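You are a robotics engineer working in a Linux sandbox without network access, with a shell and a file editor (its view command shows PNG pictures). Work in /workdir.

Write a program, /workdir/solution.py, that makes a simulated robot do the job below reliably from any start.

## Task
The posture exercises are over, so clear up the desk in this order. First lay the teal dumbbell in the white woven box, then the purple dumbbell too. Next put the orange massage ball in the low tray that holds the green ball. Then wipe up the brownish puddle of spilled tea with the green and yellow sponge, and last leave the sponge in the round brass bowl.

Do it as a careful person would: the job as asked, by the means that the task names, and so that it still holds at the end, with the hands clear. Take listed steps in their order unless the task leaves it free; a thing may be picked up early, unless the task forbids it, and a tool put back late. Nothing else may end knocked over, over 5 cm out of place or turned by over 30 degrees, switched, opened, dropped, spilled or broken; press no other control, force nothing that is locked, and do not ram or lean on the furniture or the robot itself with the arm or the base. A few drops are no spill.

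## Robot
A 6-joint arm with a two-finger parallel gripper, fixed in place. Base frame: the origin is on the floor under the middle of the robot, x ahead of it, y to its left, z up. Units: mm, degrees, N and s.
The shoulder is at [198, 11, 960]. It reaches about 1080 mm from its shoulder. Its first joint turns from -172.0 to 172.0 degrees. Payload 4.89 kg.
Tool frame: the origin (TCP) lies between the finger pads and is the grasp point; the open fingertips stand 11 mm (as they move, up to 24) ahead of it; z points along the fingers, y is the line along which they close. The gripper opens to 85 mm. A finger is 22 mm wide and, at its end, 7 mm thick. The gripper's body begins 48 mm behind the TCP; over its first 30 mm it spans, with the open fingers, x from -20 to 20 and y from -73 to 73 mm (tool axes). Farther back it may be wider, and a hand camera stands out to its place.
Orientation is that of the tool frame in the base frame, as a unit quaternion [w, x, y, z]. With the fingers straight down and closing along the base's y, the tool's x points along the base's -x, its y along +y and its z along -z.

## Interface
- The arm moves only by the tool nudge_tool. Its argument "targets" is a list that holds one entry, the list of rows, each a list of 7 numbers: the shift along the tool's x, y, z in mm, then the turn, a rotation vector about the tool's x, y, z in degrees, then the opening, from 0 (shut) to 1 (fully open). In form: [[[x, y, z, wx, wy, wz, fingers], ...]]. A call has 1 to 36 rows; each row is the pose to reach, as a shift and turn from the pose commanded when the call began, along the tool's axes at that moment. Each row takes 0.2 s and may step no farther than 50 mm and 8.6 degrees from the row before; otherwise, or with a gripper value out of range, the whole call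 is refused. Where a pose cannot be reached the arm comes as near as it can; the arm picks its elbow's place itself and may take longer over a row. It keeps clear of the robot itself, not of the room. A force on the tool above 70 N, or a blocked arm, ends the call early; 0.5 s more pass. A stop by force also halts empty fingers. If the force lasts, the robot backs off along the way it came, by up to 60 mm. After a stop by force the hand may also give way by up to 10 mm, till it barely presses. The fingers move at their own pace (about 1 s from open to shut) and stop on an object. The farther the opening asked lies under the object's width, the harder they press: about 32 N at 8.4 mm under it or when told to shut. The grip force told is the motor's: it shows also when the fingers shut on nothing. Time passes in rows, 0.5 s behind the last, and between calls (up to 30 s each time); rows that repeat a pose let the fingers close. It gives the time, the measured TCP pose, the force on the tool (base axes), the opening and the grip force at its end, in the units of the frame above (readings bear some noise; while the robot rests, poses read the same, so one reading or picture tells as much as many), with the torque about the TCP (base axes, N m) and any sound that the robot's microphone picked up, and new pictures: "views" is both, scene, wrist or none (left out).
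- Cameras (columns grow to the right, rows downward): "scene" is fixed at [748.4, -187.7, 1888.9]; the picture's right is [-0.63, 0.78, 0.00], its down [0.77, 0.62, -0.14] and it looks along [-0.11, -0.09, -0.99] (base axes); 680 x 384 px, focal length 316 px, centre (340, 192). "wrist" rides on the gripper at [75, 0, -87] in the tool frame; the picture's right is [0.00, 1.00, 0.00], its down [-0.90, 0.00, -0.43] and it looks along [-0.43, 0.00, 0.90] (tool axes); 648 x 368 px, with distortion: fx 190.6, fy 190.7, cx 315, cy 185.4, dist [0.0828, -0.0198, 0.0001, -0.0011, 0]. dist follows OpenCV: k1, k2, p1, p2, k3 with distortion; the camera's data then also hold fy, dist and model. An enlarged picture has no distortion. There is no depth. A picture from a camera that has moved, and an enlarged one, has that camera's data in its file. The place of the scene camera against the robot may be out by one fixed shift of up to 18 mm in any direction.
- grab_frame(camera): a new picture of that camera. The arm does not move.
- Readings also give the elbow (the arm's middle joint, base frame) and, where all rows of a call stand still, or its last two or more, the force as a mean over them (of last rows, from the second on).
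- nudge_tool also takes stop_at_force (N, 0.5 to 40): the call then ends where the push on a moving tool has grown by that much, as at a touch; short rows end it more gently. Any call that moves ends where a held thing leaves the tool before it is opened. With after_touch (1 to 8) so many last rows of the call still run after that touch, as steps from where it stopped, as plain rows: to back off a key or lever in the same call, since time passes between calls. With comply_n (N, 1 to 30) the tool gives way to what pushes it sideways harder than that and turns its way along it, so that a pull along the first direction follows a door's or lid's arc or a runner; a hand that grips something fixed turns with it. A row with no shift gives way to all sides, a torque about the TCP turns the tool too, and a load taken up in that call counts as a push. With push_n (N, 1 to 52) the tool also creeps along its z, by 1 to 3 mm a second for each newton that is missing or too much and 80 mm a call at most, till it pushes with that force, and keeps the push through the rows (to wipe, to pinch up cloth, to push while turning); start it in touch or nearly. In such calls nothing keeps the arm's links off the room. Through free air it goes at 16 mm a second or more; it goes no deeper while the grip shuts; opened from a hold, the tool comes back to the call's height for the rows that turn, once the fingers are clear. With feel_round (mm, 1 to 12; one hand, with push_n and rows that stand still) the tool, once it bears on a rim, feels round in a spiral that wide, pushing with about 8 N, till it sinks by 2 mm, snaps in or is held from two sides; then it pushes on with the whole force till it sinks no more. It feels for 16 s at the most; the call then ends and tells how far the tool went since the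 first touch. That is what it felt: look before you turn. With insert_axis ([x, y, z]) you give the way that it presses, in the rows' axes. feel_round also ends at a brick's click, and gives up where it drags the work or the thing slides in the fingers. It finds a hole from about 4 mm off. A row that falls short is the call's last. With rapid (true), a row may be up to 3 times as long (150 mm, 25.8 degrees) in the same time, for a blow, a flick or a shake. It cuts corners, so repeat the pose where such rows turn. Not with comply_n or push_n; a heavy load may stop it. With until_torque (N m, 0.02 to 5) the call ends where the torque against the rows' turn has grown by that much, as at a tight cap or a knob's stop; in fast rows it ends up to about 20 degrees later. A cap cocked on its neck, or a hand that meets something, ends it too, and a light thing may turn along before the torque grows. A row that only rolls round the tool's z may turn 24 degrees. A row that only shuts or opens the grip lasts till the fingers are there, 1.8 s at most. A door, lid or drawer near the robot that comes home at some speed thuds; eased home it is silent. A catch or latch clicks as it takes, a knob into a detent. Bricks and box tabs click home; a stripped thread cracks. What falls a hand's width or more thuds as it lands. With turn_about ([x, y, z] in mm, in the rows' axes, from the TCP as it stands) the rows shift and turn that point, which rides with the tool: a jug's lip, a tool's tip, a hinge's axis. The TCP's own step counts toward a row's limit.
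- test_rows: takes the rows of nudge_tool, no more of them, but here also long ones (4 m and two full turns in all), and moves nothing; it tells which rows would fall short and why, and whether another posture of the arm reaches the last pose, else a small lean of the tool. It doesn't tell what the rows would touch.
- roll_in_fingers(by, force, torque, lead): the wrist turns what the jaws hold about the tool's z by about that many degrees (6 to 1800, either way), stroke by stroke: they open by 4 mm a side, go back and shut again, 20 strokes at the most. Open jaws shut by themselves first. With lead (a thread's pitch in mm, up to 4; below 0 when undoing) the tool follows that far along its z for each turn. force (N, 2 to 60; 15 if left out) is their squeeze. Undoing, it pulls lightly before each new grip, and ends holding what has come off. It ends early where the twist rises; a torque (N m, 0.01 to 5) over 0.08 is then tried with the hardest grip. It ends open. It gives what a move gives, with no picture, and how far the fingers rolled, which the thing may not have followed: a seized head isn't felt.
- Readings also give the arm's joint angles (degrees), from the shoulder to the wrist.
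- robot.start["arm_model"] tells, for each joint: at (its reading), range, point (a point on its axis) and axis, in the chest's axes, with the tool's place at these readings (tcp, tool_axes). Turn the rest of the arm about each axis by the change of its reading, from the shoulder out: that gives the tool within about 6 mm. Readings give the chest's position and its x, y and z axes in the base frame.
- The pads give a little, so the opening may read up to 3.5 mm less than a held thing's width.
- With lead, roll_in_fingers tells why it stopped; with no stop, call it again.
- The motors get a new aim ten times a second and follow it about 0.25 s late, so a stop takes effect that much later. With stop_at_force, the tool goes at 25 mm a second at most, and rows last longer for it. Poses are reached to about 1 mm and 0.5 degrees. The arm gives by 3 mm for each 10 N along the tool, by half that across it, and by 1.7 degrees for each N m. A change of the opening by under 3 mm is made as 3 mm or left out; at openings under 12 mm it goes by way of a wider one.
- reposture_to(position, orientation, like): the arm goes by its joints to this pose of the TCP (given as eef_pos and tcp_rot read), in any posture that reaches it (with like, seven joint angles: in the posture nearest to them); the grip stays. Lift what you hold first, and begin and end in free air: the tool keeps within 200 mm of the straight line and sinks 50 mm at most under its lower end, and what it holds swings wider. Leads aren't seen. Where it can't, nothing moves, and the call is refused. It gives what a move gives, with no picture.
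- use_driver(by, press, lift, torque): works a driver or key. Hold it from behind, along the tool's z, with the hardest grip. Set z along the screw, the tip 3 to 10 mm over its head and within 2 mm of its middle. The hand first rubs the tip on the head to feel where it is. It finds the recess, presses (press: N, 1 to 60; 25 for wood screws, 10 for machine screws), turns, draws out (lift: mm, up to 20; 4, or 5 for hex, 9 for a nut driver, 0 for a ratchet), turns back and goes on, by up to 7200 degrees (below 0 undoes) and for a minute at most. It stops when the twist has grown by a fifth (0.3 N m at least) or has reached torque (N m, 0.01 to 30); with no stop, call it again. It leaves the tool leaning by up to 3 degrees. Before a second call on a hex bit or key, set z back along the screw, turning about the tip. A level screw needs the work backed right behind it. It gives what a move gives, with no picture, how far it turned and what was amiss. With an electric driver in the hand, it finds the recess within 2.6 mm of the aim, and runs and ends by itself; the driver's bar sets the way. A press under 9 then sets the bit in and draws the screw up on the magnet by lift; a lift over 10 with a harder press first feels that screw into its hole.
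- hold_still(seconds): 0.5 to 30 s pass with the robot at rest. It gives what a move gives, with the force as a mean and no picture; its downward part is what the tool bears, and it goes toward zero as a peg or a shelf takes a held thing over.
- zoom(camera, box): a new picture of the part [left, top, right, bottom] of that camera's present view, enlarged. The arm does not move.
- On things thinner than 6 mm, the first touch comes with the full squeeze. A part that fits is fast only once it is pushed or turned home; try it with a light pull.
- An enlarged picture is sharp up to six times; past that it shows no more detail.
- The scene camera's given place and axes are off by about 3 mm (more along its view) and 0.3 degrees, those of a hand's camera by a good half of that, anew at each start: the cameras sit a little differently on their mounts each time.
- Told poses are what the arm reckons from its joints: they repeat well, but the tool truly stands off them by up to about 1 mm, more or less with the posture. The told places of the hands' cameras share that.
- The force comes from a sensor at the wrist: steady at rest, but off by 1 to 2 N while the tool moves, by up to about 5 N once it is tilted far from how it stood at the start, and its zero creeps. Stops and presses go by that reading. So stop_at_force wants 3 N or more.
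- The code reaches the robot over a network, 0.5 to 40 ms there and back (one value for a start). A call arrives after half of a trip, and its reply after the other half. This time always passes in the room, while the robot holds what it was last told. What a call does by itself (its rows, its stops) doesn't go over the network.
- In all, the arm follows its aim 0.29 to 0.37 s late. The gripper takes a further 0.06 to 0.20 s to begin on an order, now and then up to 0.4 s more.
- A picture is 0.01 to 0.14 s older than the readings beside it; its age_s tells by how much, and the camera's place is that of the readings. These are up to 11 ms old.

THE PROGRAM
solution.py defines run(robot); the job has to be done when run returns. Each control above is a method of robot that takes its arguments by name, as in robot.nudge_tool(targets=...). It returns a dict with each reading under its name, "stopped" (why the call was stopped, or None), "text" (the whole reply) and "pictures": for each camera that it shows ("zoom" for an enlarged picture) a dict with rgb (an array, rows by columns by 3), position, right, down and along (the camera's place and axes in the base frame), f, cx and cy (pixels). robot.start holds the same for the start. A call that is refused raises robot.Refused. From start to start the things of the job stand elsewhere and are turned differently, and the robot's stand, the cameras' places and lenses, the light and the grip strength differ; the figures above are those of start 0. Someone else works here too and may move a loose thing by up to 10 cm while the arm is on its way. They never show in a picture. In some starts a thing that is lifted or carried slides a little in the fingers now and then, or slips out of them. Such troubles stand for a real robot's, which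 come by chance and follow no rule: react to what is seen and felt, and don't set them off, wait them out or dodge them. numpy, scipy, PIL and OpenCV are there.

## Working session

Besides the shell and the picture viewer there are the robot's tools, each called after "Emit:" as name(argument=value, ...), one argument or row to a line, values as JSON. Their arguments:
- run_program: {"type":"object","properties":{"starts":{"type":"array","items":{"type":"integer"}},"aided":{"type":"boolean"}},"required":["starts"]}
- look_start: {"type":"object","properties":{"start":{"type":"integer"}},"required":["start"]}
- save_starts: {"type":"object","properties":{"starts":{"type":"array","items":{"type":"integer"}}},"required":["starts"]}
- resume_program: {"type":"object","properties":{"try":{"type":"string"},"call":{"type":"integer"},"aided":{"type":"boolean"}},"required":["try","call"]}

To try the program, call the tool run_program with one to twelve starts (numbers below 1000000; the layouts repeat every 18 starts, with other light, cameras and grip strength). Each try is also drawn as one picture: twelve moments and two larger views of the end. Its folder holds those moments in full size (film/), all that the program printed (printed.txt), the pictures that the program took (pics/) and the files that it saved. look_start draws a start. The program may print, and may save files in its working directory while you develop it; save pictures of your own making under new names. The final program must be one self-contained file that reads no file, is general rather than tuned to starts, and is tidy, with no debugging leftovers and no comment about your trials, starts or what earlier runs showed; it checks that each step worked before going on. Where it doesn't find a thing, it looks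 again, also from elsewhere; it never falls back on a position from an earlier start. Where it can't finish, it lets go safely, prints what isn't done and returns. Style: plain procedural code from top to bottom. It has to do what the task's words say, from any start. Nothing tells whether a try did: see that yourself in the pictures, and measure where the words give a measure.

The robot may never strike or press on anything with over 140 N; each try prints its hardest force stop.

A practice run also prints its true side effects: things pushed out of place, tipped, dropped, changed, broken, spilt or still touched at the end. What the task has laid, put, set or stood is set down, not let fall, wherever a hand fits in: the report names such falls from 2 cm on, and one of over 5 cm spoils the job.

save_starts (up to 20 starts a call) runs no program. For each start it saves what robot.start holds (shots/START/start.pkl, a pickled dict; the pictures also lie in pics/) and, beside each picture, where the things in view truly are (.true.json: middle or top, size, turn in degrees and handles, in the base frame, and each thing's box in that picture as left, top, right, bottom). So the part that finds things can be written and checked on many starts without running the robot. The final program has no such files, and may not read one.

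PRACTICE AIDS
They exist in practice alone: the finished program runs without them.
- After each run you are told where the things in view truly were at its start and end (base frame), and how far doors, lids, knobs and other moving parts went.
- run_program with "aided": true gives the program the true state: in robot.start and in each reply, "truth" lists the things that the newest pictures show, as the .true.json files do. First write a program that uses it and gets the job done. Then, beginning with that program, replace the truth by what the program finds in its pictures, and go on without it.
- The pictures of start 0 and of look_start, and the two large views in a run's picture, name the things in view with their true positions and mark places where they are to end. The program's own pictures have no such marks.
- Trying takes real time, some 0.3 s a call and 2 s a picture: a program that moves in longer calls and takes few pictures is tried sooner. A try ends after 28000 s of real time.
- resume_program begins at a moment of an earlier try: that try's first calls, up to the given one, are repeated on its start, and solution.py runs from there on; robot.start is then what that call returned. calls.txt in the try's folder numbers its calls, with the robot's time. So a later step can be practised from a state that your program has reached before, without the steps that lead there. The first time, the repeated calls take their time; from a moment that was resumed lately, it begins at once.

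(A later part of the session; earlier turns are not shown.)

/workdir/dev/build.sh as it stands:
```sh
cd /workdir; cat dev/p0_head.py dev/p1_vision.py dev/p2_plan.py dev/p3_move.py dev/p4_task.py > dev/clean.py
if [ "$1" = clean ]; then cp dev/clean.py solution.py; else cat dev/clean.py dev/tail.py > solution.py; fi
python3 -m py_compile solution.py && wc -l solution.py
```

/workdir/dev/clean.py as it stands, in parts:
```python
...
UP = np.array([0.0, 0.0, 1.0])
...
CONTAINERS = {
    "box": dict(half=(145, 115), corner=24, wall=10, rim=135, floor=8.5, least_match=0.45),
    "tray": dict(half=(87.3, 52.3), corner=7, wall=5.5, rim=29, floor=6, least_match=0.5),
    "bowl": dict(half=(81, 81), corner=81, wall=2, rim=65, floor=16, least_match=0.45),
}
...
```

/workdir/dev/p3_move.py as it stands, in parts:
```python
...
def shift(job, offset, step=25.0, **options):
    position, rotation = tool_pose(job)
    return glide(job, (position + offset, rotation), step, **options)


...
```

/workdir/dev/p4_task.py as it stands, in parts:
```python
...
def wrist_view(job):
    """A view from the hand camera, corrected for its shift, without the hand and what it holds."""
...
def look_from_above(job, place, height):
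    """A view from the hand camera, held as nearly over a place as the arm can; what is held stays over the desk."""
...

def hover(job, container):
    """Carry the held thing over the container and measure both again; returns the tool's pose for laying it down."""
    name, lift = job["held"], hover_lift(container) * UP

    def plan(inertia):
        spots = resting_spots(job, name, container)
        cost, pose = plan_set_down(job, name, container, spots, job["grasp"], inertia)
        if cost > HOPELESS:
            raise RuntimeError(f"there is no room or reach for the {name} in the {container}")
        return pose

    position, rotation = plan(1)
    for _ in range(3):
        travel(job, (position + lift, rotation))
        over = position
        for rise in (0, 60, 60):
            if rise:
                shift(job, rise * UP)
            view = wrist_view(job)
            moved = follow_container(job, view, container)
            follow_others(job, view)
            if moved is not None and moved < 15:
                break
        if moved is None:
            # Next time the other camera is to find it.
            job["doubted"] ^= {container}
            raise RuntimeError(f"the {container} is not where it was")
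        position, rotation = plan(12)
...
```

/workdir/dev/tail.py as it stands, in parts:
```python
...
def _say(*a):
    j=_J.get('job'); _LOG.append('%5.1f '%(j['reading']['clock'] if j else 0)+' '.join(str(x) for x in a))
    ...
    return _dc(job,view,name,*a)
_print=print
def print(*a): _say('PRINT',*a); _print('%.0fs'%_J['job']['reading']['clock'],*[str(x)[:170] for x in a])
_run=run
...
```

```bash
cd /workdir && python3 - <<'E'
p='dev/p4_task.py'; s=open(p).read()
s=s.replace('''def hover(job, container):
''','''def widening_views(job, container):
    """Views from the hand camera that show more and more of a container under it."""
    yield wrist_view(job)
    shift(job, 60 * UP)
    yield wrist_view(job)
    yield look_from_above(job, job["things"][container][0], CONTAINERS[container]["rim"] + 190)


def hover(job, container):
''')
s=s.replace('''        for rise in (0, 60, 60):
            if rise:
                shift(job, rise * UP)
            view = wrist_view(job)
            moved = follow_container''','''        for view in widening_views(job, container):
            moved = follow_container''')
open(p,'w').write(s)
E
sh dev/build.sh; head -8 runs/031_start2026/log.txt | cut -c1-200; head -5 runs/031_start2026/calls.txt; grep -n STOP runs/030_start2026/log.txt | cut -c1-200 | head; sed -n 36,48p runs/030_start2026/calls.txt; ls runs/031_start2026
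```

```text
1596 solution.py
 86.9 #1  cont box q 0.75 s 1.00 [ 681.1 -716.3  715. ] err [7.1 9.7] -0.0 tilt 0
 86.9 #1  cont bowl q 0.78 s 1.00 [872.2  76.9 715. ] err [8.2 1.9]
 86.9 #1  loose teal dumbbell q 0.86 s 0.95 [ 682.  -665.5  756. ] err [ 7.  10.5  0. ] -0.4 tilt 0 
 86.9 #1  loose purple dumbbell q 0.89 s 0.94 [ 704.6 -539.1  741. ] err [7.6 7.9 0. ] -0.2 tilt 60 
 86.9 #1  loose orange ball q 0.84 s 1.08 [707.9 -78.9 746.5] err [9.9 3.1 0.5] 
 86.9 #1  loose green ball q 0.94 s 1.07 [ 879.4 -145.6  746.5]  
 86.9 #1  loose sponge q 0.97 s 1.05 [596.1 -89.9 731. ] err [9.1 4.1 0. ] -0.6 tilt 0 
 86.9 #2  cont tray q 0.86 s 1.00 [ 893.2 -181.9  715. ] err [6.2 6.1] -0.2 tilt 0
1 3.5 s nudge_tool
2 3.5 s grab_frame
3 4.9 s zoom
4 9.6 s nudge_tool
5 9.6 s grab_frame
28: 46.4 #23 STOP stopped in row 14: the force on the tool changed by as much as was asked; the commanded pose now lies on the row's line, as far al [674.7, -675.4, 761.7] F [0.8, -0.2, -14.4] gap 28.
48: 77.0 #38 STOP stopped in row 4: the held thing left the tool; the commanded pose is now the measured one [678.9, -353.9, 913.0] F [0.1, -0.1, 1.2] gap 0.0 9.6
167:241.8 #110 STOP stopped in row 14: the force on the tool changed by as much as was asked; the commanded pose now lies on the row's line, as far al [902.1, -224.0, 759.2] F [-1.0, -0.6, 1.6] gap 58
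193:276.5 #130 STOP stopped in row 13: the force on the tool changed by as much as was asked; the commanded pose now lies on the row's line, as far al [603.0, 21.5, 756.4] F [0.2, -0.8, 4.3] gap 39.3 
195:300.1 #144 STOP stopped in row 13: the force on the tool changed by as much as was asked; the commanded pose now lies on the row's line, as far al [604.0, 70.7, 756.0] F [-0.6, 0.1, 3.8] gap 39.3 
203:325.9 #157 STOP stopped in row 13: the force on the tool changed by as much as was asked; the commanded pose now lies on the row's line, as far al [645.7, 116.9, 756.8] F [-0.4, 0.4, 3.0] gap 39.3
205:347.4 #168 STOP stopped in row 13: the force on the tool changed by as much as was asked; the commanded pose now lies on the row's line, as far al [682.0, 116.3, 756.7] F [0.2, 0.1, 3.1] gap 39.3 
218:377.7 #184 STOP stopped in row 18: the force on the tool changed by as much as was asked; the commanded pose now lies on the row's line, as far al [866.8, 72.3, 765.8] F [0.1, -0.3, 2.9] gap 38.7 
36 75.3 s nudge_tool
37 77.0 s nudge_tool
38 78.5 s nudge_tool
39 81.0 s hold_still
40 82.0 s nudge_tool
41 86.9 s nudge_tool
42 86.9 s grab_frame
43 88.3 s zoom
44 94.4 s nudge_tool
45 94.4 s grab_frame
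46 99.3 s nudge_tool
47 99.3 s grab_frame
48 102.3 s hold_still
calls.txt
film
film.png
log.txt
pics
printed.txt
solution.py
views.pkl
```

Emit:
resume_program(
  try="030_start2026",
  call=40,
  aided=true,
)

```text
start 2026: the program ran to its end; ended at 371 s after 154 calls; force stops 0; side effects: none; picture: runs/034_start2026/film.png
truly, at the start (base frame, mm): dumbbell middle [660.0, -250.0, 748.0], turned 0.0 degrees; woven box middle [675.0, -726.0, 782.0], turned 89.0 degrees; dumbbell middle [683.0, -353.0, 741.0], turned 9.0 degrees; massage ball middle [698.0, -82.0, 746.0], turned 94.0 degrees; ball tray top [887.0, -188.0, 721.0], turned 111.0 degrees; sponge middle [587.0, -94.0, 731.0]; medium metal bowl middle [864.0, 75.0, 748.0], turned 1.0 degrees
truly, at the end (base frame, mm): dumbbell middle [675.0, -667.0, 756.0], turned 179.0 degrees; woven box middle [675.0, -727.0, 782.0], turned 89.0 degrees; dumbbell middle [665.0, -751.0, 749.0], turned 0.0 degrees; massage ball middle [900.0, -220.0, 752.0], turned 146.0 degrees; ball tray top [887.0, -188.0, 721.0], turned 111.0 degrees; sponge middle [866.0, 74.0, 746.0]; medium metal bowl middle [864.0, 75.0, 748.0], turned 1.0 degrees
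truly, parts that move: timer dial turns from 0 (shut) to 270 (open) degrees: 0 at the start, 0 to 0 on the way, 0 at the end; start key slides from 0 (shut) to 2 (open) mm: -0 at the start, -0 to -0 on the way, -0 at the end
369s Done.
```

```bash
cd /workdir && sed -n 9,85p runs/034_start2026/log.txt | cut -c1-200
```

```text
 86.9 == look over the desk None
 92.7 calib [0. 0. 0.] 715.0 wrist 0.0
 92.7 == measure the cameras None
 92.7 plan grasp teal dumbbell at [ 680.9 -665.4  761.9] lean 10 j6 124 spare 37 58.0 0.6s
 99.6 #7  cont box q 0.84 s 0.47 [ 674.5 -725.5  715. ] err [0.5 0.5] 0.1 tilt 0
 99.6 #7  loose purple dumbbell -
 99.6 #7  loose teal dumbbell q 0.96 s 0.93 [ 673.5 -677.1  756. ] err [-1.5 -1.1  0. ] -0.3 tilt 0 
 99.6 plan grasp teal dumbbell at [ 672.5 -677.   761.9] lean 10 j6 123 spare 34 58.0 0.5s
101.5 #9  cont box q 0.91 s 0.48 [ 674.4 -725.3  715. ] err [0.4 0.7] -0.4 tilt 0
101.5 #9  loose purple dumbbell -
101.5 #9  loose teal dumbbell q 0.97 s 0.93 [ 673.4 -677.4  756. ] err [-1.6 -1.4  0. ] -0.2 tilt 0 
101.5 plan grasp teal dumbbell at [ 672.4 -677.4  761.9] lean 10 j6 123 spare 33 58.0 0.5s
104.1 #11  track teal dumbbell q 0.98 [-0.2 -0.4  0. ] err [-1.8 -1.8  0. ] -0.4 tilt 0
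104.1 wrist 0.0
107.8 #13  track teal dumbbell q 0.99 [0.1 0.3 0. ] err [-1.4 -1.2  0. ] -0.1 tilt 0
110.1 #14 fingers 0 28.3 26.7 F [-0.5, 4.0, 1.4] [672.6, -676.5, 762.0]
117.3 #19  track teal dumbbell q 0.99 [ 0.3 -1.3 -0.5] err [-1.  -0.9 -0.4] 0.2 tilt 0
117.3 #19  held teal dumbbell in tool [0.1 0.  6.6] pitch -9.3 roll -0.4 err [-0.9  0.4 -0.4] 0.2 tilt 0 gap 28.3 26.5 F [-0.7, -0.7, -18.6]
117.3 #19  cont box q 0.81 s 0.55 [ 671.9 -726.   715. ] err [-3.1  1. ] -0.1 tilt 0
117.3 #19  loose purple dumbbell -
118.8 #21 STOP stopped in row 24: the force on the tool changed by as much as was asked; the commanded pose now lies on the row's line, as far al [670.8, -676.0, 805.8] F [-0.1, -0.2, -18.9] gap 28.9 
124.2 #22  track teal dumbbell q 0.98 [ 0.1 -1.3 -4. ] err [-1.  -1.2 -0.6] 0.0 tilt 1
124.2 #22  held teal dumbbell in tool [-0.5  0.  10.5] pitch -8.4 roll -1.0 err [-1.   0.1 -0.6] 0.0 tilt 1 gap 28.9 26.7 F [-0.1, -0.2, -18.9]
124.2 #22  cont box q 0.32 s 0.07 [ 672.  -728.4  715. ] err [-3.  -1.4] -1.0 tilt 0
124.2 #22 touch False at [ 671.7 -676.1  762. ] lean 9 j6 123 spare 32 dz 43.8 F [-0.1, -0.2, -18.9]
127.9 #25  track teal dumbbell q 0.98 [-0.2 -0.6  1.5] err [-1.2 -1.2  1. ] 0.2 tilt 1
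127.9 #25  held teal dumbbell in tool [-0.5  0.   9. ] pitch -9.6 roll -0.5 err [-1.2 -0.6  1. ] 0.2 tilt 1 gap 28.9 26.3 F [0.0, -0.8, -19.4]
127.9 #25  cont box q 0.79 s 0.57 [ 672.5 -726.3  715. ] err [-2.5  0.7] 0.1 tilt 0
127.9 #25  loose purple dumbbell -
135.4 #28 STOP stopped in row 13: the force on the tool changed by as much as was asked; the commanded pose now lies on the row's line, as far al [672.1, -666.6, 765.3] F [-0.1, 0.1, -16.1] gap 28.9 2
138.6 #29  track teal dumbbell q 0.98 [ 0.3 -1.5 -0.7] err [-0.6 -1.  -0.4] 0.3 tilt 0
138.6 #29  held teal dumbbell in tool [-0.3  0.   9.7] pitch -8.8 roll -0.4 err [-0.6  0.5 -0.3] 0.3 tilt 0 gap 28.9 26.8 F [-0.1, 0.1, -16.1]
138.6 #29 touch True at [ 672.4 -666.4  764.5] lean 10 j6 123 spare 39 dz 0.8 F [-0.1, 0.1, -16.1]
141.6 #30 fingers 46 46.4 0.1 F [-0.4, -0.1, 0.9] [672.5, -666.6, 764.5]
146.6 #33  cont box q 0.80 s 0.78 [ 672.8 -728.1  715. ] err [-2.2 -1.1] 0.2 tilt 0
146.6 #33  loose purple dumbbell -
146.6 #33  loose teal dumbbell q 0.95 s 0.93 [ 674.5 -668.3  756. ] err [ 0.5 -1.3  0. ] 0.2 tilt 0 
146.6 == lay the teal dumbbell in the box None
146.6 plan grasp purple dumbbell at [ 704.8 -531.6  755.1] lean 28 j6 135 spare 144 46.0 1.0s
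150.5 #35  loose green ball -
150.5 #35  loose teal dumbbell -
150.5 #35  loose purple dumbbell q 0.94 s 0.90 [ 696.5 -549.3  741. ] err [-0.5 -2.3  0. ] 0.2 tilt 60 
150.5 plan grasp purple dumbbell at [ 693.9 -540.2  753.9] lean 36 j6 128 spare 185 38.0 0.8s
152.8 #37  loose green ball -
152.8 #37  loose teal dumbbell -
152.8 #37  loose purple dumbbell q 0.93 s 0.92 [ 695.8 -548.8  741. ] err [-1.2 -1.8  0. ] 0.1 tilt 60 
152.8 plan grasp purple dumbbell at [ 693.2 -539.8  753.9] lean 36 j6 128 spare 186 38.0 0.7s
155.5 #39  track purple dumbbell q 0.96 [-0.   0.1  0. ] err [-1.2 -1.7  0. ] 0.3 tilt 60
155.5 #39  track purple dumbbell q 0.96 [0. 0. 0.] err [-1.2 -1.8  0. ] 0.1 tilt 60
155.5 wrist 0.0
159.2 #41  track purple dumbbell q 0.98 [-0.2  0.3  0. ] err [-1.3 -1.6  0. ] 0.4 tilt 60
161.4 #42 fingers 0 28.9 27.0 F [0.5, 2.0, 1.3] [693.1, -539.1, 753.0]
169.3 #47  track purple dumbbell q 0.98 [-0.7 -0.9  0.6] err [-1.5 -0.8  0.8] 0.9 tilt 77
169.3 #47  held purple dumbbell in tool [-0.4 -0.  15.2] pitch -8.1 roll 35.8 err [-1.5  0.2  0.5] 0.9 tilt 77 gap 28.9 26.8 F [0.4, -0.1, -8.4]
169.3 #47  cont box q 0.75 s 0.52 [ 672.1 -728.1  715. ] err [-2.9 -1.1] 1.0 tilt 0
169.3 #47  loose teal dumbbell q 0.98 s 0.90 [ 673.4 -668.6  756. ] err [-0.6 -1.6  0. ] 0.2 tilt 0 
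176.9 #50 STOP stopped in row 12: the force on the tool changed by as much as was asked; the commanded pose now lies on the row's line, as far al [661.9, -753.7, 769.2] F [0.3, -2.4, -5.3] gap 28.9 27
179.7 #51  track purple dumbbell q 0.98 [-0.4 -1.7 -1.2] err [-1.6 -1.1  1.7] -0.3 tilt 78
179.7 #51  held purple dumbbell in tool [-1.   0.  16.8] pitch -9.3 roll 37.9 err [-1.6  0.1  1.3] -0.3 tilt 78 gap 28.9 27.1 F [0.3, -2.4, -5.3]
179.7 #51 touch True at [ 662.4 -753.5  763. ] lean 20 j6 120 spare 27 dz 6.2 F [0.3, -2.4, -5.3]
179.7 TRUTH MOVED purple dumbbell [ 665. -759.  752.] -> [ 665. -751.  749.]
181.6 #52 fingers 46 46.8 0.8 F [0.1, 0.1, 0.1] [662.6, -753.4, 769.0]
186.6 #55  cont box q 0.76 s 0.78 [ 672.8 -726.2  715. ] err [-2.2  0.8] 0.6 tilt 0
186.6 #55  loose teal dumbbell q 0.96 s 0.94 [ 673.9 -668.2  756. ] err [-1.1 -1.2  0. ] 0.2 tilt 0 
186.6 #55  loose purple dumbbell q 0.93 s 0.84 [ 665.1 -752.5  749.5] err [ 0.1 -1.5  0.5] -0.5 tilt 60 
186.6 == lay the purple dumbbell in the box None
186.6 plan grasp orange ball at [707.9 -78.9 750.5] lean 0 j6 145 spare 269 85.0 0.2s
193.1 #57  loose green ball q 0.98 s 0.45 [ 873.1 -152.3  752.5] err [ 0.1 -1.3  0.5] 
193.1 #57  loose sponge q 0.97 s 1.05 [586.3 -95.8 731. ] err [-0.7 -1.8  0. ] -0.2 tilt 0 
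193.1 #57  loose orange ball q 0.95 s 1.04 [697.9 -84.2 746.5] err [-0.1 -2.2  0.5] 
193.1 plan grasp orange ball at [697.9 -84.2 750.5] lean 0 j6 146 spare 279 85.0 0.2s
194.6 #59  loose green ball -
194.6 #59  loose sponge q 0.97 s 1.04 [586.4 -95.7 731. ] err [-0.6 -1.7  0. ] -0.1 tilt 0 
194.6 #59  loose orange ball q 0.96 s 1.04 [697.4 -84.1 746.5] err [-0.6 -2.1  0.5] 
194.6 plan grasp orange ball at [697.4 -84.1 750.5] lean 0 j6 146 spare 279 85.0 0.2s
196.8 #61  track orange ball q 0.95 [-0.4 -0.1  0. ] err [-1.  -2.2  0.5]
196.8 wrist 0.0
```

```bash
cd /workdir && python3 - <<'E'
p='dev/tail.py'; s=open(p).read()
s=s.replace("_print=print\n","""_BLIND_H=True
_wv=widening_views
def widening_views(job,container):
    for k,v in enumerate(_wv(job,container)):
        if k==2 or not _BLIND_H:
            _say('widening',k,container); yield v
_print=print
""")
open(p,'w').write(s)
E
sh dev/build.sh
```

```text
1602 solution.py
```

Emit:
run_program(
  starts=[262,12,4,13],
  aided=true,
)

```text
start 262: the program ran to its end; ended at 327 s after 180 calls; force stops 0; side effects: none; picture: runs/035_start262/film.png
truly, at the start (base frame, mm): dumbbell middle [660.0, -250.0, 748.0], turned 0.0 degrees; woven box middle [675.0, -726.0, 782.0], turned 89.0 degrees; dumbbell middle [683.0, -353.0, 741.0], turned 9.0 degrees; massage ball middle [698.0, -82.0, 746.0], turned 94.0 degrees; ball tray top [887.0, -188.0, 721.0], turned 111.0 degrees; sponge middle [587.0, -94.0, 731.0]; medium metal bowl middle [864.0, 75.0, 748.0], turned 1.0 degrees
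truly, at the end (base frame, mm): dumbbell middle [676.0, -675.0, 756.0], turned 179.0 degrees; woven box middle [675.0, -726.0, 782.0], turned 89.0 degrees; dumbbell middle [667.0, -758.0, 749.0], turned -2.0 degrees; massage ball middle [902.0, -222.0, 752.0], turned 143.0 degrees; ball tray top [887.0, -188.0, 721.0], turned 111.0 degrees; sponge middle [866.0, 74.0, 746.0]; medium metal bowl middle [864.0, 75.0, 748.0], turned 1.0 degrees
truly, parts that move: timer dial turns from 0 (shut) to 270 (open) degrees: 0 at the start, 0 to 0 on the way, 0 at the end; start key slides from 0 (shut) to 2 (open) mm: -0 at the start, -0 to -0 on the way, -0 at the end; left pedal turns from 0 (shut) to 360 (open) degrees: -0 at the start, -0 to -0 on the way, -0 at the end
325s Done.

start 12: the program ran to its end; ended at 325 s after 164 calls; force stops 0; side effects: none; picture: runs/035_start12/film.png
truly, at the start (base frame, mm): dumbbell middle [702.0, -228.0, 748.0], turned -172.0 degrees; woven box middle [720.0, -550.0, 782.0], turned -90.0 degrees; dumbbell middle [710.0, -320.0, 741.0], turned 0.0 degrees; massage ball middle [833.0, -87.0, 746.0], turned 111.0 degrees; ball tray top [960.0, -120.0, 721.0], turned -90.0 degrees; sponge middle [638.0, -63.0, 731.0]; medium metal bowl middle [1063.0, 160.0, 748.0], turned -172.0 degrees
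truly, at the end (base frame, mm): dumbbell middle [718.0, -498.0, 756.0], turned -180.0 degrees; woven box middle [720.0, -550.0, 782.0], turned -90.0 degrees; dumbbell middle [726.0, -598.0, 749.0], turned 15.0 degrees; massage ball middle [958.0, -86.0, 752.0], turned -155.0 degrees; ball tray top [960.0, -120.0, 721.0], turned -90.0 degrees; sponge middle [1064.0, 158.0, 746.0]; medium metal bowl middle [1063.0, 160.0, 748.0], turned -172.0 degrees
truly, parts that move: timer dial turns from 0 (shut) to 270 (open) degrees: 0 at the start, 0 to 0 on the way, 0 at the end; start key slides from 0 (shut) to 2 (open) mm: -0 at the start, -0 to -0 on the way, -0 at the end
324s Done.

start 4: the program ran to its end; ended at 375 s after 200 calls; force stops 0; side effects: none; picture: runs/035_start4/film.png
truly, at the start (base frame, mm): dumbbell middle [675.0, -153.0, 748.0], turned 170.0 degrees; woven box middle [666.0, -485.0, 782.0], turned 85.0 degrees; dumbbell middle [632.0, -270.0, 741.0], turned -174.0 degrees; massage ball middle [750.0, 25.0, 746.0], turned 46.0 degrees; ball tray top [910.0, -70.0, 721.0], turned -90.0 degrees; sponge middle [579.0, -15.0, 731.0]; medium metal bowl middle [891.0, 204.0, 748.0], turned 127.0 degrees
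truly, at the end (base frame, mm): dumbbell middle [667.0, -436.0, 756.0], turned 176.0 degrees; woven box middle [667.0, -488.0, 782.0], turned 86.0 degrees; dumbbell middle [664.0, -547.0, 749.0], turned 161.0 degrees; massage ball middle [908.0, -33.0, 752.0], turned 134.0 degrees; ball tray top [910.0, -70.0, 721.0], turned -90.0 degrees; sponge middle [891.0, 206.0, 746.0]; medium metal bowl middle [891.0, 204.0, 748.0], turned 127.0 degrees
truly, parts that move: timer dial turns from 0 (shut) to 270 (open) degrees: 0 at the start, 0 to 0 on the way, 0 at the end; start key slides from 0 (shut) to 2 (open) mm: -0 at the start, -0 to -0 on the way, -0 at the end
72s lay the purple dumbbell in the box: stopped in row 6: the held thing left the tool; the commanded pose is now the measured one
99s lay the purple dumbbell in the box: stopped in row 6: the held thing left the tool; the commanded pose is now the measured one
129s lay the purple dumbbell in the box: stopped in row 5: the held thing left the tool; the commanded pose is now the measured one
373s Done.

start 13: the program ran to its end; ended at 302 s after 164 calls; force stops 0; side effects: none; picture: runs/035_start13/film.png
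truly, at the start (base frame, mm): dumbbell middle [688.0, -245.0, 748.0], turned 4.0 degrees; woven box middle [668.0, -645.0, 782.0], turned -91.0 degrees; dumbbell middle [701.0, -353.0, 741.0], turned 167.0 degrees; massage ball middle [772.0, -100.0, 746.0], turned -37.0 degrees; ball tray top [910.0, -170.0, 721.0], turned -90.0 degrees; sponge middle [621.0, -118.0, 731.0]; medium metal bowl middle [899.0, 101.0, 748.0], turned 9.0 degrees
truly, at the end (base frame, mm): dumbbell middle [664.0, -582.0, 756.0], turned -2.0 degrees; woven box middle [668.0, -645.0, 782.0], turned -91.0 degrees; dumbbell middle [656.0, -664.0, 749.0], turned -2.0 degrees; massage ball middle [913.0, -133.0, 752.0], turned -10.0 degrees; ball tray top [910.0, -170.0, 721.0], turned -90.0 degrees; sponge middle [901.0, 100.0, 746.0]; medium metal bowl middle [899.0, 101.0, 748.0], turned 9.0 degrees
truly, parts that move: timer dial turns from 0 (shut) to 270 (open) degrees: 0 at the start, 0 to 0 on the way, 0 at the end; start key slides from 0 (shut) to 2 (open) mm: -0 at the start, -0 to -0 on the way, -0 at the end
300s Done.
```

```bash
cd /workdir && sed -n 30,130p runs/035_start4/log.txt | grep -vE 'loose (green|orange|sponge)|cont (bowl|tray)' | cut -c1-230
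```

```text
 35.6 widening 2 box
 35.6 #21  cont box q 0.89 s 0.44 [ 665.2 -483.2  715. ] err [-0.8  1.8] -0.1 tilt 0
 35.6 #21  loose purple dumbbell q 0.43 s 0.89 [ 589.9 -262.8  741. ] err [-42.1   7.2   0. ] -9.1 tilt 0 
 46.0 #24 STOP stopped in row 14: the force on the tool changed by as much as was asked; the commanded pose now lies on the row's line, as far al [671.3, -433.0, 761.7] F [-0.3, 0.8, -16.8] gap 28.3 23.9
 49.3 #25  track teal dumbbell q 0.99 [0.2 0.9 0.2] err [ 2.6  2.  -1.1] 0.1 tilt 1
 49.3 #25  held teal dumbbell in tool [ 0.5 -0.   7. ] pitch 9.4 roll 0.5 err [ 2.6  1.1 -1.1] 0.1 tilt 1 gap 28.3 23.9 F [-0.3, 0.8, -16.8]
 49.3 #25 touch True at [ 671.4 -433.4  762.6] lean 10 j6 -38 spare 135 dz -0.9 F [-0.3, 0.8, -16.8]
 52.2 #26 fingers 46 46.5 0.0 F [-0.2, 0.7, -0.2] [671.2, -433.0, 762.1]
 57.1 #29  cont box q 0.90 s 0.79 [ 668.5 -483.6  715. ] err [2.5 1.4] 0.4 tilt 0
 57.1 #29  loose purple dumbbell q 0.73 s 0.94 [ 635.2 -269.9  741. ] err [3.2 0.1 0. ] 0.3 tilt 0 
 57.1 #29  loose teal dumbbell q 0.97 s 0.92 [ 669.5 -432.5  756. ] err [2.5 1.5 0. ] 0.3 tilt 0 
 57.1 == lay the teal dumbbell in the box None
 57.1 plan grasp purple dumbbell at [ 633.7 -264.   753.2] lean 20 j6 -38 spare 328 58.0 1.5s
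 61.4 #31  loose teal dumbbell -
 61.4 #31  loose purple dumbbell q 0.97 s 0.91 [ 634.4 -267.4  741. ] err [2.4 2.6 0. ] -0.5 tilt 0 
 61.4 plan grasp purple dumbbell at [ 634.  -263.   753.2] lean 20 j6 -38 spare 328 58.0 0.8s
 64.1 #33  track purple dumbbell q 0.97 [-0.3 -0.2  0. ] err [2.1 2.4 0. ] -0.5 tilt 0
 64.1 #33  track purple dumbbell q 0.97 [-0.3 -0.1  0.2] err [2.  2.5 0.2] -0.5 tilt 0
 64.1 wrist 1.5
 67.6 #35  track purple dumbbell q 0.98 [-0.3 -0.3  0. ] err [2.  2.2 0. ] -0.4 tilt 0
 70.1 #36 fingers 0 28.8 24.1 F [-1.1, -1.8, 1.7] [635.1, -263.9, 753.4]
 70.1 #37 STOP stopped in row 6: the held thing left the tool; the commanded pose is now the measured one [633.6, -255.0, 783.3] F [-0.8, 1.2, 0.0] gap 0.0 9.2
 72.0 PRINT lay the purple dumbbell in the box: stopped in row 6: the held thing left the tool; the commanded pose is now the measured one
 82.4 #42  cont box q 0.74 s 1.00 [ 667.4 -485.4  715. ] err [1.4 0.6] 0.0 tilt 0
 82.4 #42  loose teal dumbbell q 0.94 s 0.99 [ 668. -432.  756.] err [1. 3. 0.] 0.3 tilt 0 
 82.4 #42  loose purple dumbbell q 0.91 s 0.98 [ 635.6 -296.9  741. ] err [1.6 0.1 0. ] -0.6 tilt 120 
 82.4 plan grasp purple dumbbell at [ 635.8 -287.7  754.1] lean 35 j6 -30 spare 320 46.0 0.8s
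 88.5 #45  loose teal dumbbell -
 88.5 #45  loose purple dumbbell q 0.95 s 0.91 [ 636.1 -294.8  741. ] err [2.1 2.2 0. ] 0.2 tilt 120 
 88.5 plan grasp purple dumbbell at [ 636.3 -285.6  754.1] lean 35 j6 -31 spare 322 46.0 0.9s
 91.2 #47  track purple dumbbell q 0.97 [-0.   0.1  0. ] err [2.1 2.3 0. ] 0.2 tilt 120
 91.2 #47  track purple dumbbell q 0.97 [0. 0. 0.] err [2.1 2.2 0. ] 0.2 tilt 120
 91.2 wrist 1.5
 94.9 #49  track purple dumbbell q 0.99 [-0.1 -0.   0. ] err [2.  2.2 0. ] 0.3 tilt 120
 97.0 #50 fingers 0 28.8 23.7 F [-2.0, -0.6, 3.2] [636.5, -286.2, 754.8]
 97.0 #51 STOP stopped in row 6: the held thing left the tool; the commanded pose is now the measured one [636.4, -273.6, 784.1] F [-1.6, 2.0, 1.2] gap 0.0 8.9
 98.9 PRINT lay the purple dumbbell in the box: stopped in row 6: the held thing left the tool; the commanded pose is now the measured one
109.2 #56  cont box q 0.75 s 1.00 [ 667.6 -485.4  715. ] err [1.6 0.6] -0.8 tilt 0
109.2 #56  loose teal dumbbell q 0.94 s 0.99 [ 668.  -432.2  756. ] err [1.  2.8 0. ] 0.1 tilt 0 
109.2 #56  loose purple dumbbell q 0.90 s 0.99 [ 636.7 -295.6  741. ] err [1.7 0.4 0. ] -0.6 tilt 180 
109.2 plan grasp purple dumbbell at [ 636.7 -286.5  754.1] lean 35 j6 -33 spare 323 46.0 0.8s
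115.5 #59  loose teal dumbbell -
115.5 #59  loose purple dumbbell q 0.94 s 0.90 [ 637.3 -293.4  741. ] err [2.3 2.6 0. ] 0.1 tilt 180 
115.5 plan grasp purple dumbbell at [ 637.1 -285.9  755.1] lean 28 j6 -34 spare 320 46.0 0.8s
117.6 #61  loose teal dumbbell -
117.6 #61  loose purple dumbbell q 0.96 s 0.91 [ 637.1 -293.7  741. ] err [2.1 2.3 0. ] 0.2 tilt 180 
117.6 plan grasp purple dumbbell at [ 636.9 -286.2  755.1] lean 28 j6 -34 spare 320 46.0 0.7s
120.2 #63  track purple dumbbell q 0.97 [-0.1  0.4  0. ] err [1.9 2.8 0. ] 0.3 tilt 180
120.2 #63  track purple dumbbell q 0.96 [-0.1  1.2  1.6] err [2.  3.6 1.6] 0.4 tilt 180
120.2 wrist 3.1
123.7 #65  track purple dumbbell q 0.98 [-0.2  0.3  0. ] err [1.9 2.7 0. ] 0.7 tilt 180
125.8 #66 fingers 0 28.8 23.8 F [-1.7, -0.2, 3.7] [636.3, -286.8, 755.4]
127.6 #68 STOP stopped in row 5: the held thing left the tool; the commanded pose is now the measured one [636.8, -275.8, 845.8] F [-1.4, 1.4, 0.7] gap 0.0 8.3
129.0 PRINT lay the purple dumbbell in the box: stopped in row 5: the held thing left the tool; the commanded pose is now the measured one
136.9 #72  cont box q 0.75 s 1.00 [ 668.2 -486.9  715. ] err [1.2 1.1] -0.4 tilt 0
136.9 #72  loose teal dumbbell q 0.93 s 0.98 [ 668.1 -433.7  756. ] err [1.1 2.3 0. ] -0.4 tilt 0 
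136.9 #72  loose purple dumbbell q 0.91 s 0.99 [ 636.6 -304.1  741. ] err [2.6 0.9 0. ] -0.5 tilt 60 
136.9 plan grasp purple dumbbell at [ 637.3 -295.   754.1] lean 35 j6 -27 spare 310 38.0 0.7s
143.2 #75  loose teal dumbbell -
143.2 #75  loose purple dumbbell q 0.94 s 0.90 [ 637.1 -302.4  741. ] err [3.1 2.6 0. ] 0.1 tilt 60 
143.2 plan grasp purple dumbbell at [ 637.7 -293.3  754.1] lean 35 j6 -28 spare 312 46.0 0.7s
145.9 #77  track purple dumbbell q 0.96 [-0.3 -0.   0. ] err [2.8 2.6 0. ] -0.1 tilt 60
145.9 #77  track purple dumbbell q 0.95 [-0.   1.7  2.6] err [3.1 4.2 2.6] 0.0 tilt 60
145.9 wrist 5.7
149.4 #79  track purple dumbbell q 0.96 [-0.1 -0.8  0. ] err [3.  1.8 0. ] 0.4 tilt 60
151.7 #80 fingers 0 28.8 24.1 F [-1.4, -0.5, 4.1] [637.4, -293.6, 755.2]
159.8 #85  track purple dumbbell q 0.98 [-1.6 -1.2 -8. ] err [ 2.1  0.1 -3.4] -0.5 tilt 42
159.8 #85  held purple dumbbell in tool [ 0.8 -0.  24.8] pitch -0.2 roll -33.9 err [ 1.8 -0.7 -3.1] -0.5 tilt 42 gap 28.8 23.9 F [-0.8, 1.4, -9.7]
161.4 #87  track purple dumbbell q 0.98 [ 0.6  0.5 -0.9] err [ 2.4 -0.2 -4.9] -0.4 tilt 42
161.4 #87  held purple dumbbell in tool [ 0.4 -0.  25.5] pitch 0.1 roll -32.7 err [ 2.1 -1.  -4.6] -0.4 tilt 42 gap 28.8 23.9 F [-0.7, 1.3, -9.5]
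165.3 #89  track purple dumbbell q 0.98 [0.7 0.5 0.6] err [ 1.7 -1.  -3.6] 0.3 tilt 24
165.3 #89  held purple dumbbell in tool [ 1.  -0.  24.9] pitch -0.7 roll -35.1 err [ 1.  -1.  -3.6] 0.3 tilt 24 gap 28.8 23.9 F [0.3, 0.6, -9.8]
165.3 widening 2 box
165.3 #89  cont box q 0.75 s 0.52 [ 667.9 -486.4  715. ] err [0.9 1.6] -0.3 tilt 0
165.3 #89  loose teal dumbbell q 0.95 s 0.87 [ 668.4 -438.8  756. ] err [ 1.4 -2.8  0. ] -0.4 tilt 0 
175.7 #92 STOP stopped in row 14: the force on the tool changed by as much as was asked; the commanded pose now lies on the row's line, as far al [665.8, -549.1, 771.9] F [-0.1, 1.3, -8.2] gap 28.8 23.4
```

View /workdir/runs/035_start4/film.png

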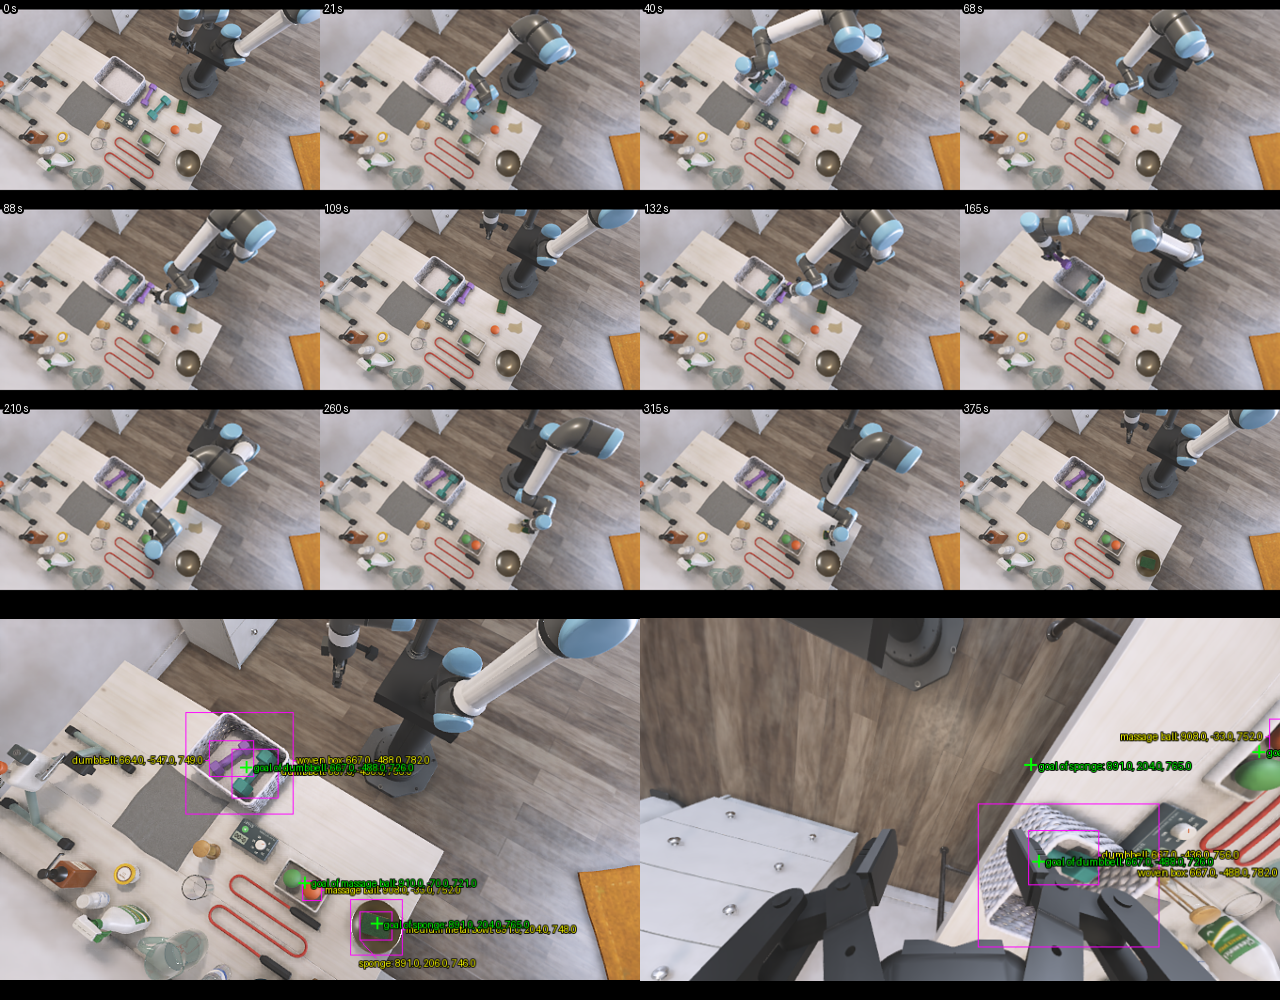

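```bash
cd /workdir && python3 - <<'E'
import glob,re,numpy as np,collections
rows=[]
for f in sorted(glob.glob('runs/0[1-3]*_start*/log.txt')):
    L=open(f).read().split('\n'); plan=None; cur=None
    if any('practice drop' in l for l in L): continue
    for l in L:
        m=re.search(r'plan grasp (\w+) dumbbell at \[(.*?)\] lean (\d+).* (\d+)\.0 ',l)
        if m: plan=(m[1],float(m[2].split()[2]),int(m[3]),int(m[4]))
        if 'plan grasp orange' in l or 'plan grasp sponge' in l: plan=None
        m=re.search(r'fingers 0 ([\d.]+) ([\d.]+)',l)
        if m and plan:
            cur=dict(run=f.split('/')[1],name=plan[0],back=(plan[1]-(741 if plan[0]=='purple' else 747.5))/np.cos(np.radians(plan[2])),lean=plan[2],grip=float(m[2]),held=[],lost=None); rows.append(cur)
        m=re.search(r'held \w+ dumbbell in tool \[(.*?)\]',l)
        if m and cur: cur['held'].append(float(m[1].split()[2]))
        if cur and 'STOP' in l and 'as much' not in l: cur['lost']=re.search(r'\[(.*?)\]',l)[1]
        if 'fingers 46' in l: cur=None
c=collections.Counter((r['name'],int(round(r['back'])),r['lean']//5*5) for r in rows); print(sorted(c.items()))
for r in rows:
    if r['lost'] or r['back']>8 or (r['held'] and max(r['held'])-r['back']>3.5): print(r['run'],r['name'],'back %.0f'%r['back'],'lean',r['lean'],'grip',r['grip'],r['held'],r['lost'] and 'LOST '+r['lost'])
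E
```

```text
[(('purple', 6, 0), 44), (('purple', 6, 10), 3), (('purple', 10, 10), 22), (('purple', 10, 20), 9), (('purple', 13, 10), 1), (('purple', 13, 20), 6), (('purple', 13, 25), 2), (('purple', 16, 25), 1), (('purple', 16, 35), 4), (('teal', 6, 10), 85), (('teal', 13, 25), 1), (('teal', 13, 30), 2), (('teal', 15, 10), 2)]
010_start10 purple back 10 lean 22 grip 29.1 [5.8, 7.0] None
010_start12 purple back 10 lean 10 grip 39.9 [5.7, 7.8] None
010_start7 purple back 10 lean 10 grip 34.1 [7.2, 9.1] None
010_start8 purple back 10 lean 10 grip 36.7 [7.0, 8.5] None
010_start9 purple back 10 lean 10 grip 30.9 [5.8, 7.1] None
011_start1 purple back 10 lean 10 grip 22.1 [7.7, 9.9] None
011_start15 teal back 6 lean 10 grip 30.9 [4.9, 11.5, 12.0, 12.3] None
011_start15 purple back 6 lean 0 grip 30.7 [] LOST 692.4, -251.5, 836.7
011_start2 teal back 6 lean 10 grip 41.8 [16.7, 17.6] None
011_start2 purple back 6 lean 0 grip 41.7 [] LOST 661.8, -317.6, 779.3
011_start4 teal back 6 lean 10 grip 24.2 [9.8, 9.9] None
011_start4 purple back 13 lean 20 grip 23.8 [12.3, 14.0] None
012_start18 purple back 13 lean 20 grip 33.0 [9.4, 10.9, 11.3, 8.9] None
012_start19 teal back 13 lean 30 grip 29.8 [] LOST 701.1, -295.7, 850.0
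012_start19 teal back 13 lean 30 grip 29.7 [13.5, 12.4, 11.8, 17.6, 13.5, 15.2, 13.5, 22.2] None
012_start20 purple back 10 lean 10 grip 40.6 [] LOST 661.2, -316.5, 841.3
012_start20 purple back 13 lean 28 grip 41.2 [9.7, 10.7, 11.6, 10.4] None
012_start22 purple back 13 lean 20 grip 43.8 [10.0, 10.5, 14.1] None
012_start25 teal back 6 lean 10 grip 38.7 [11.0, 10.9] None
012_start26 purple back 10 lean 10 grip 35.6 [11.2, 13.0] None
012_start27 purple back 10 lean 10 grip 32.7 [8.7, 9.9] None
012_start28 purple back 10 lean 22 grip 36.8 [6.1, 7.6] None
012_start29 teal back 6 lean 10 grip 29.8 [10.5, 10.2, 11.3, 9.2] None
012_start29 purple back 13 lean 10 grip 29.5 [11.4, 13.0] None
015_start30 purple back 10 lean 10 grip 32.2 [7.8, 9.9] None
015_start35 teal back 6 lean 10 grip 24.9 [] LOST 712.8, -200.1, 842.2
015_start35 teal back 13 lean 28 grip 24.5 [13.3, 14.0, 13.4, 13.9] None
015_start35 purple back 10 lean 10 grip 24.8 [9.6, 10.6] None
015_start36 purple back 13 lean 20 grip 28.8 [13.0, 13.8] None
015_start37 teal back 6 lean 10 grip 41.7 [] LOST 667.6, -223.9, 840.2
015_start37 purple back 10 lean 10 grip 41.7 [10.4, 9.2] None
015_start40 teal back 6 lean 10 grip 22.9 [13.3, 14.4] None
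015_start40 purple back 13 lean 20 grip 23.0 [11.4, 13.0] None
015_start41 purple back 6 lean 0 grip 24.8 [] LOST 647.3, -306.3, 835.6
016_start42 purple back 10 lean 10 grip 21.8 [11.9, 13.8] None
016_start43 teal back 6 lean 10 grip 37.9 [13.3, 12.7] None
016_start43 purple back 13 lean 28 grip 37.8 [16.0, 19.6] None
016_start44 purple back 10 lean 10 grip 39.1 [8.7, 10.5] None
016_start45 teal back 6 lean 10 grip 21.7 [9.6, 10.2] None
016_start45 purple back 10 lean 10 grip 22.2 [8.7, 18.2] None
016_start46 purple back 10 lean 22 grip 35.4 [7.6, 10.4] None
016_start47 teal back 6 lean 10 grip 23.9 [18.2, 18.0] None
016_start48 purple back 10 lean 10 grip 22.9 [8.3, 9.4] None
016_start50 teal back 6 lean 10 grip 34.5 [9.5, 19.6, 18.7, 19.9] None
016_start52 teal back 6 lean 10 grip 23.7 [11.9, 12.2] None
021_start10 purple back 10 lean 22 grip 29.3 [8.1, 10.1] None
021_start1014 purple back 10 lean 10 grip 37.0 [7.8, 9.1] None
021_start12 purple back 10 lean 10 grip 39.5 [8.1, 9.7] None
021_start17 purple back 6 lean 0 grip 29.5 [8.1, 14.9] None
026_start222 purple back 10 lean 10 grip 44.0 [8.3, 10.0] None
027_start213 teal back 6 lean 10 grip 31.2 [8.8, 9.9] None
027_start213 purple back 6 lean 0 grip 31.6 [3.7, 10.8] None
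027_start227 teal back 6 lean 10 grip 19.7 [] LOST 659.4, -201.3, 844.6
027_start246 purple back 10 lean 10 grip 24.3 [7.6, 9.3] None
027_start262 teal back 6 lean 10 grip 26.3 [0.3, 15.1] None
027_start262 purple back 10 lean 22 grip 26.3 [10.4, 12.8] None
028_start213 teal back 6 lean 10 grip 32.0 [12.9, 13.9] None
028_start246 purple back 10 lean 10 grip 23.6 [7.6, 9.2] None
028_start5 teal back 6 lean 10 grip 33.4 [13.1, 13.0] None
028_start5 purple back 6 lean 0 grip 33.6 [15.4, 16.0] None
028_start9 purple back 10 lean 10 grip 30.9 [8.5, 9.8] None
030_start2021 purple back 6 lean 0 grip 20.6 [8.4, 9.9] None
030_start2026 purple back 10 lean 22 grip 26.8 [] LOST 678.9, -353.9, 913.0
030_start2027 teal back 6 lean 10 grip 30.1 [12.3, 22.1] None
031_start2026 teal back 15 lean 10 grip 26.8 [6.6, 9.6, 8.5, 9.6] None
031_start2026 purple back 16 lean 35 grip 26.9 [15.0, 18.4, 19.2, 16.6] None
032_start2026 teal back 6 lean 10 grip 26.6 [12.3, 13.2] None
032_start2026 purple back 10 lean 22 grip 27.2 [10.1, 13.0] None
032_start2027 teal back 6 lean 10 grip 29.9 [8.1, 12.2, 12.2, 11.2] None
032_start262 purple back 10 lean 22 grip 27.1 [16.8, 17.7] None
032_start5 teal back 6 lean 10 grip 34.3 [] LOST 670.1, -172.7, 784.9
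034_start2026 teal back 15 lean 10 grip 26.7 [6.6, 10.5, 9.0, 9.7] None
034_start2026 purple back 16 lean 36 grip 27.0 [15.2, 16.8] None
035_start12 purple back 10 lean 10 grip 39.6 [8.7, 8.2, 8.4, 11.2] None
035_start262 teal back 6 lean 10 grip 27.3 [12.4, 13.1, 12.8, 20.7, 19.6, 20.2, 19.4, 20.2] None
035_start262 purple back 10 lean 22 grip 27.2 [7.3, 6.9, 9.1, 22.1, 23.7, 23.9, 24.8, 23.5] None
035_start4 purple back 13 lean 20 grip 24.1 [] LOST 633.6, -255.0, 783.3
035_start4 purple back 16 lean 35 grip 23.7 [] LOST 636.4, -273.6, 784.1
035_start4 purple back 16 lean 28 grip 23.8 [] LOST 636.8, -275.8, 845.8
035_start4 purple back 16 lean 35 grip 24.1 [24.8, 25.5, 24.9, 25.5] None
```

```bash
cd /workdir && python3 - <<'E'
import glob,re,numpy as np,collections
for f in sorted(glob.glob('runs/0[1-3]*_start*/log.txt')):
    L=open(f).read().split('\n')
    h=[float(re.search(r'in tool \[(.*?)\]',l)[1].split()[2]) for l in L if 'held orange ball in tool' in l]
    s=[re.search(r'in tool \[(.*?)\]',l)[1].split()[2]+'/'+re.search(r'gap ([\d.]+ [\d.]+)',l)[1] for l in L if 'held sponge in tool' in l]
    if h and max(h)>8: print(f.split('/')[1],h)
E
cat dev/t_plan.py
```

```text
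010_start11 [9.0, 7.8]
010_start7 [8.4, 8.4]
011_start1 [8.6, 7.3]
011_start13 [8.6, 8.2]
011_start14 [8.7, 8.8]
011_start15 [4.7, 11.1]
011_start17 [12.8, 13.2]
011_start4 [11.6, 16.0]
012_start19 [11.3, 9.7]
012_start20 [7.7, 11.0]
012_start22 [9.2, 7.4]
012_start26 [6.6, 11.2]
012_start29 [13.1, 12.6]
013_start2 [11.1, 10.7]
013_start29 [8.1, 7.5]
013_start4 [8.5, 8.4]
014_start0 [8.9, 8.2]
014_start5 [8.7, 7.5]
014_start7 [8.1, 8.2]
015_start30 [9.8, 10.1]
015_start33 [6.8, 11.4]
015_start35 [13.0, 12.3]
015_start36 [10.1, 10.3]
016_start43 [10.4, 11.2]
016_start45 [13.0, 12.0]
016_start48 [8.1, 6.9]
016_start52 [10.6, 9.7]
026_start227 [14.3, 19.5]
027_start262 [12.2, 11.6]
028_start5 [8.3, 8.2]
030_start2021 [8.1, 6.5]
030_start2026 [10.6, 9.7]
030_start2027 [12.5, 12.4]
031_start2026 [10.2, 10.2]
032_start2026 [13.0, 12.2]
032_start5 [8.5, 7.3]
034_start2026 [11.8, 11.4]
035_start12 [7.9, 7.6, 15.6, 12.8]
035_start13 [9.0, 8.9, 9.5, 7.0]
035_start4 [17.9, 17.2, 18.4, 18.4]
import sys,pickle,json,time
sys.path.insert(0,'dev')
from t_scene import truth
exec(open('dev/clean.py').read())
np.set_printoptions(precision=0,suppress=True,linewidth=200)
def mkjob(s):
    st=pickle.load(open(f'shots/{s}/start.pkl','rb'))
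    job=dict(reading=st,arm=arm_geometry(st),desk=715.,things={},held=None)
    T=truth(json.load(open(f'shots/{s}/pics/000_scene.true.json'))['things'])
    for n,(p,y) in T.items():
        if n in CONTAINERS: p[2]=715
        job['things'][n]=(p,turn('z',y))
    v=prepare(st['pictures']['scene']); g=find_loose(v,'green ball',721,np.array([700,-200]),650)['pose']
    if 'tray' not in T: job['things']['tray']=find_container(v,'tray',715,g[0],70,g[0])['pose']
    c,R=job['things']['tray']; job['things']['green ball']=(c+R[:,0]*40*np.sign((g[0]-c)@R[:,0])+37.5*UP,np.eye(3))
    return job
if __name__=='__main__':
  for s in range(18):
    job=mkjob(s); st=job['reading']
    if s<2: print(job['arm'],posture(job,*tool_pose(job)),st['joint angles'])
    o=str(s)
    for n,c in (('teal dumbbell','box'),('purple dumbbell','box'),('orange ball','tray'),('sponge','bowl')):
        t=time.time(); pl=plan_grasp(job,n,c)
        if pl is None: o+=' NOGRASP'; continue
        tool,gap=pl; g=grasp_of(tool,job['things'][n]); hc=min(np.min(x) for x in clearances(job,np.vstack(hand_parts(gap)),*tool,[n]))
        if 'ball' in n: g=(TOOL_DOWN@g[1].T@g[0],TOOL_DOWN)
        del job['things'][n]
        cost,pose=plan_set_down(job,n,c,resting_spots(job,n,c),g)
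        if pose is None: o+=' NOPLACE'; continue
        R=pose[1]@g[1].T; P=pose[0]-R@g[0]; C=job['things'][c]
        pc=min(np.min(x) for x in clearances(job,np.vstack(hand_parts(release_gap(n))),*pose)+clearances(job,body_spheres(n),P,R))
        job['things'][n]=(P,R)
        o+=' | %s L%.0f g%.0f c%.0f > %s y%.0f L%.0f/%.0f c%.0f $%.0f %.0fs'%(n[:2],lean_of(tool[1]),gap,min(hc,99),((P-C[0])@C[1])[:2],heading(C[1].T@R),lean_of(pose[1]),180-lean_of(R),pc,cost,time.time()-t)
    print(o)
```

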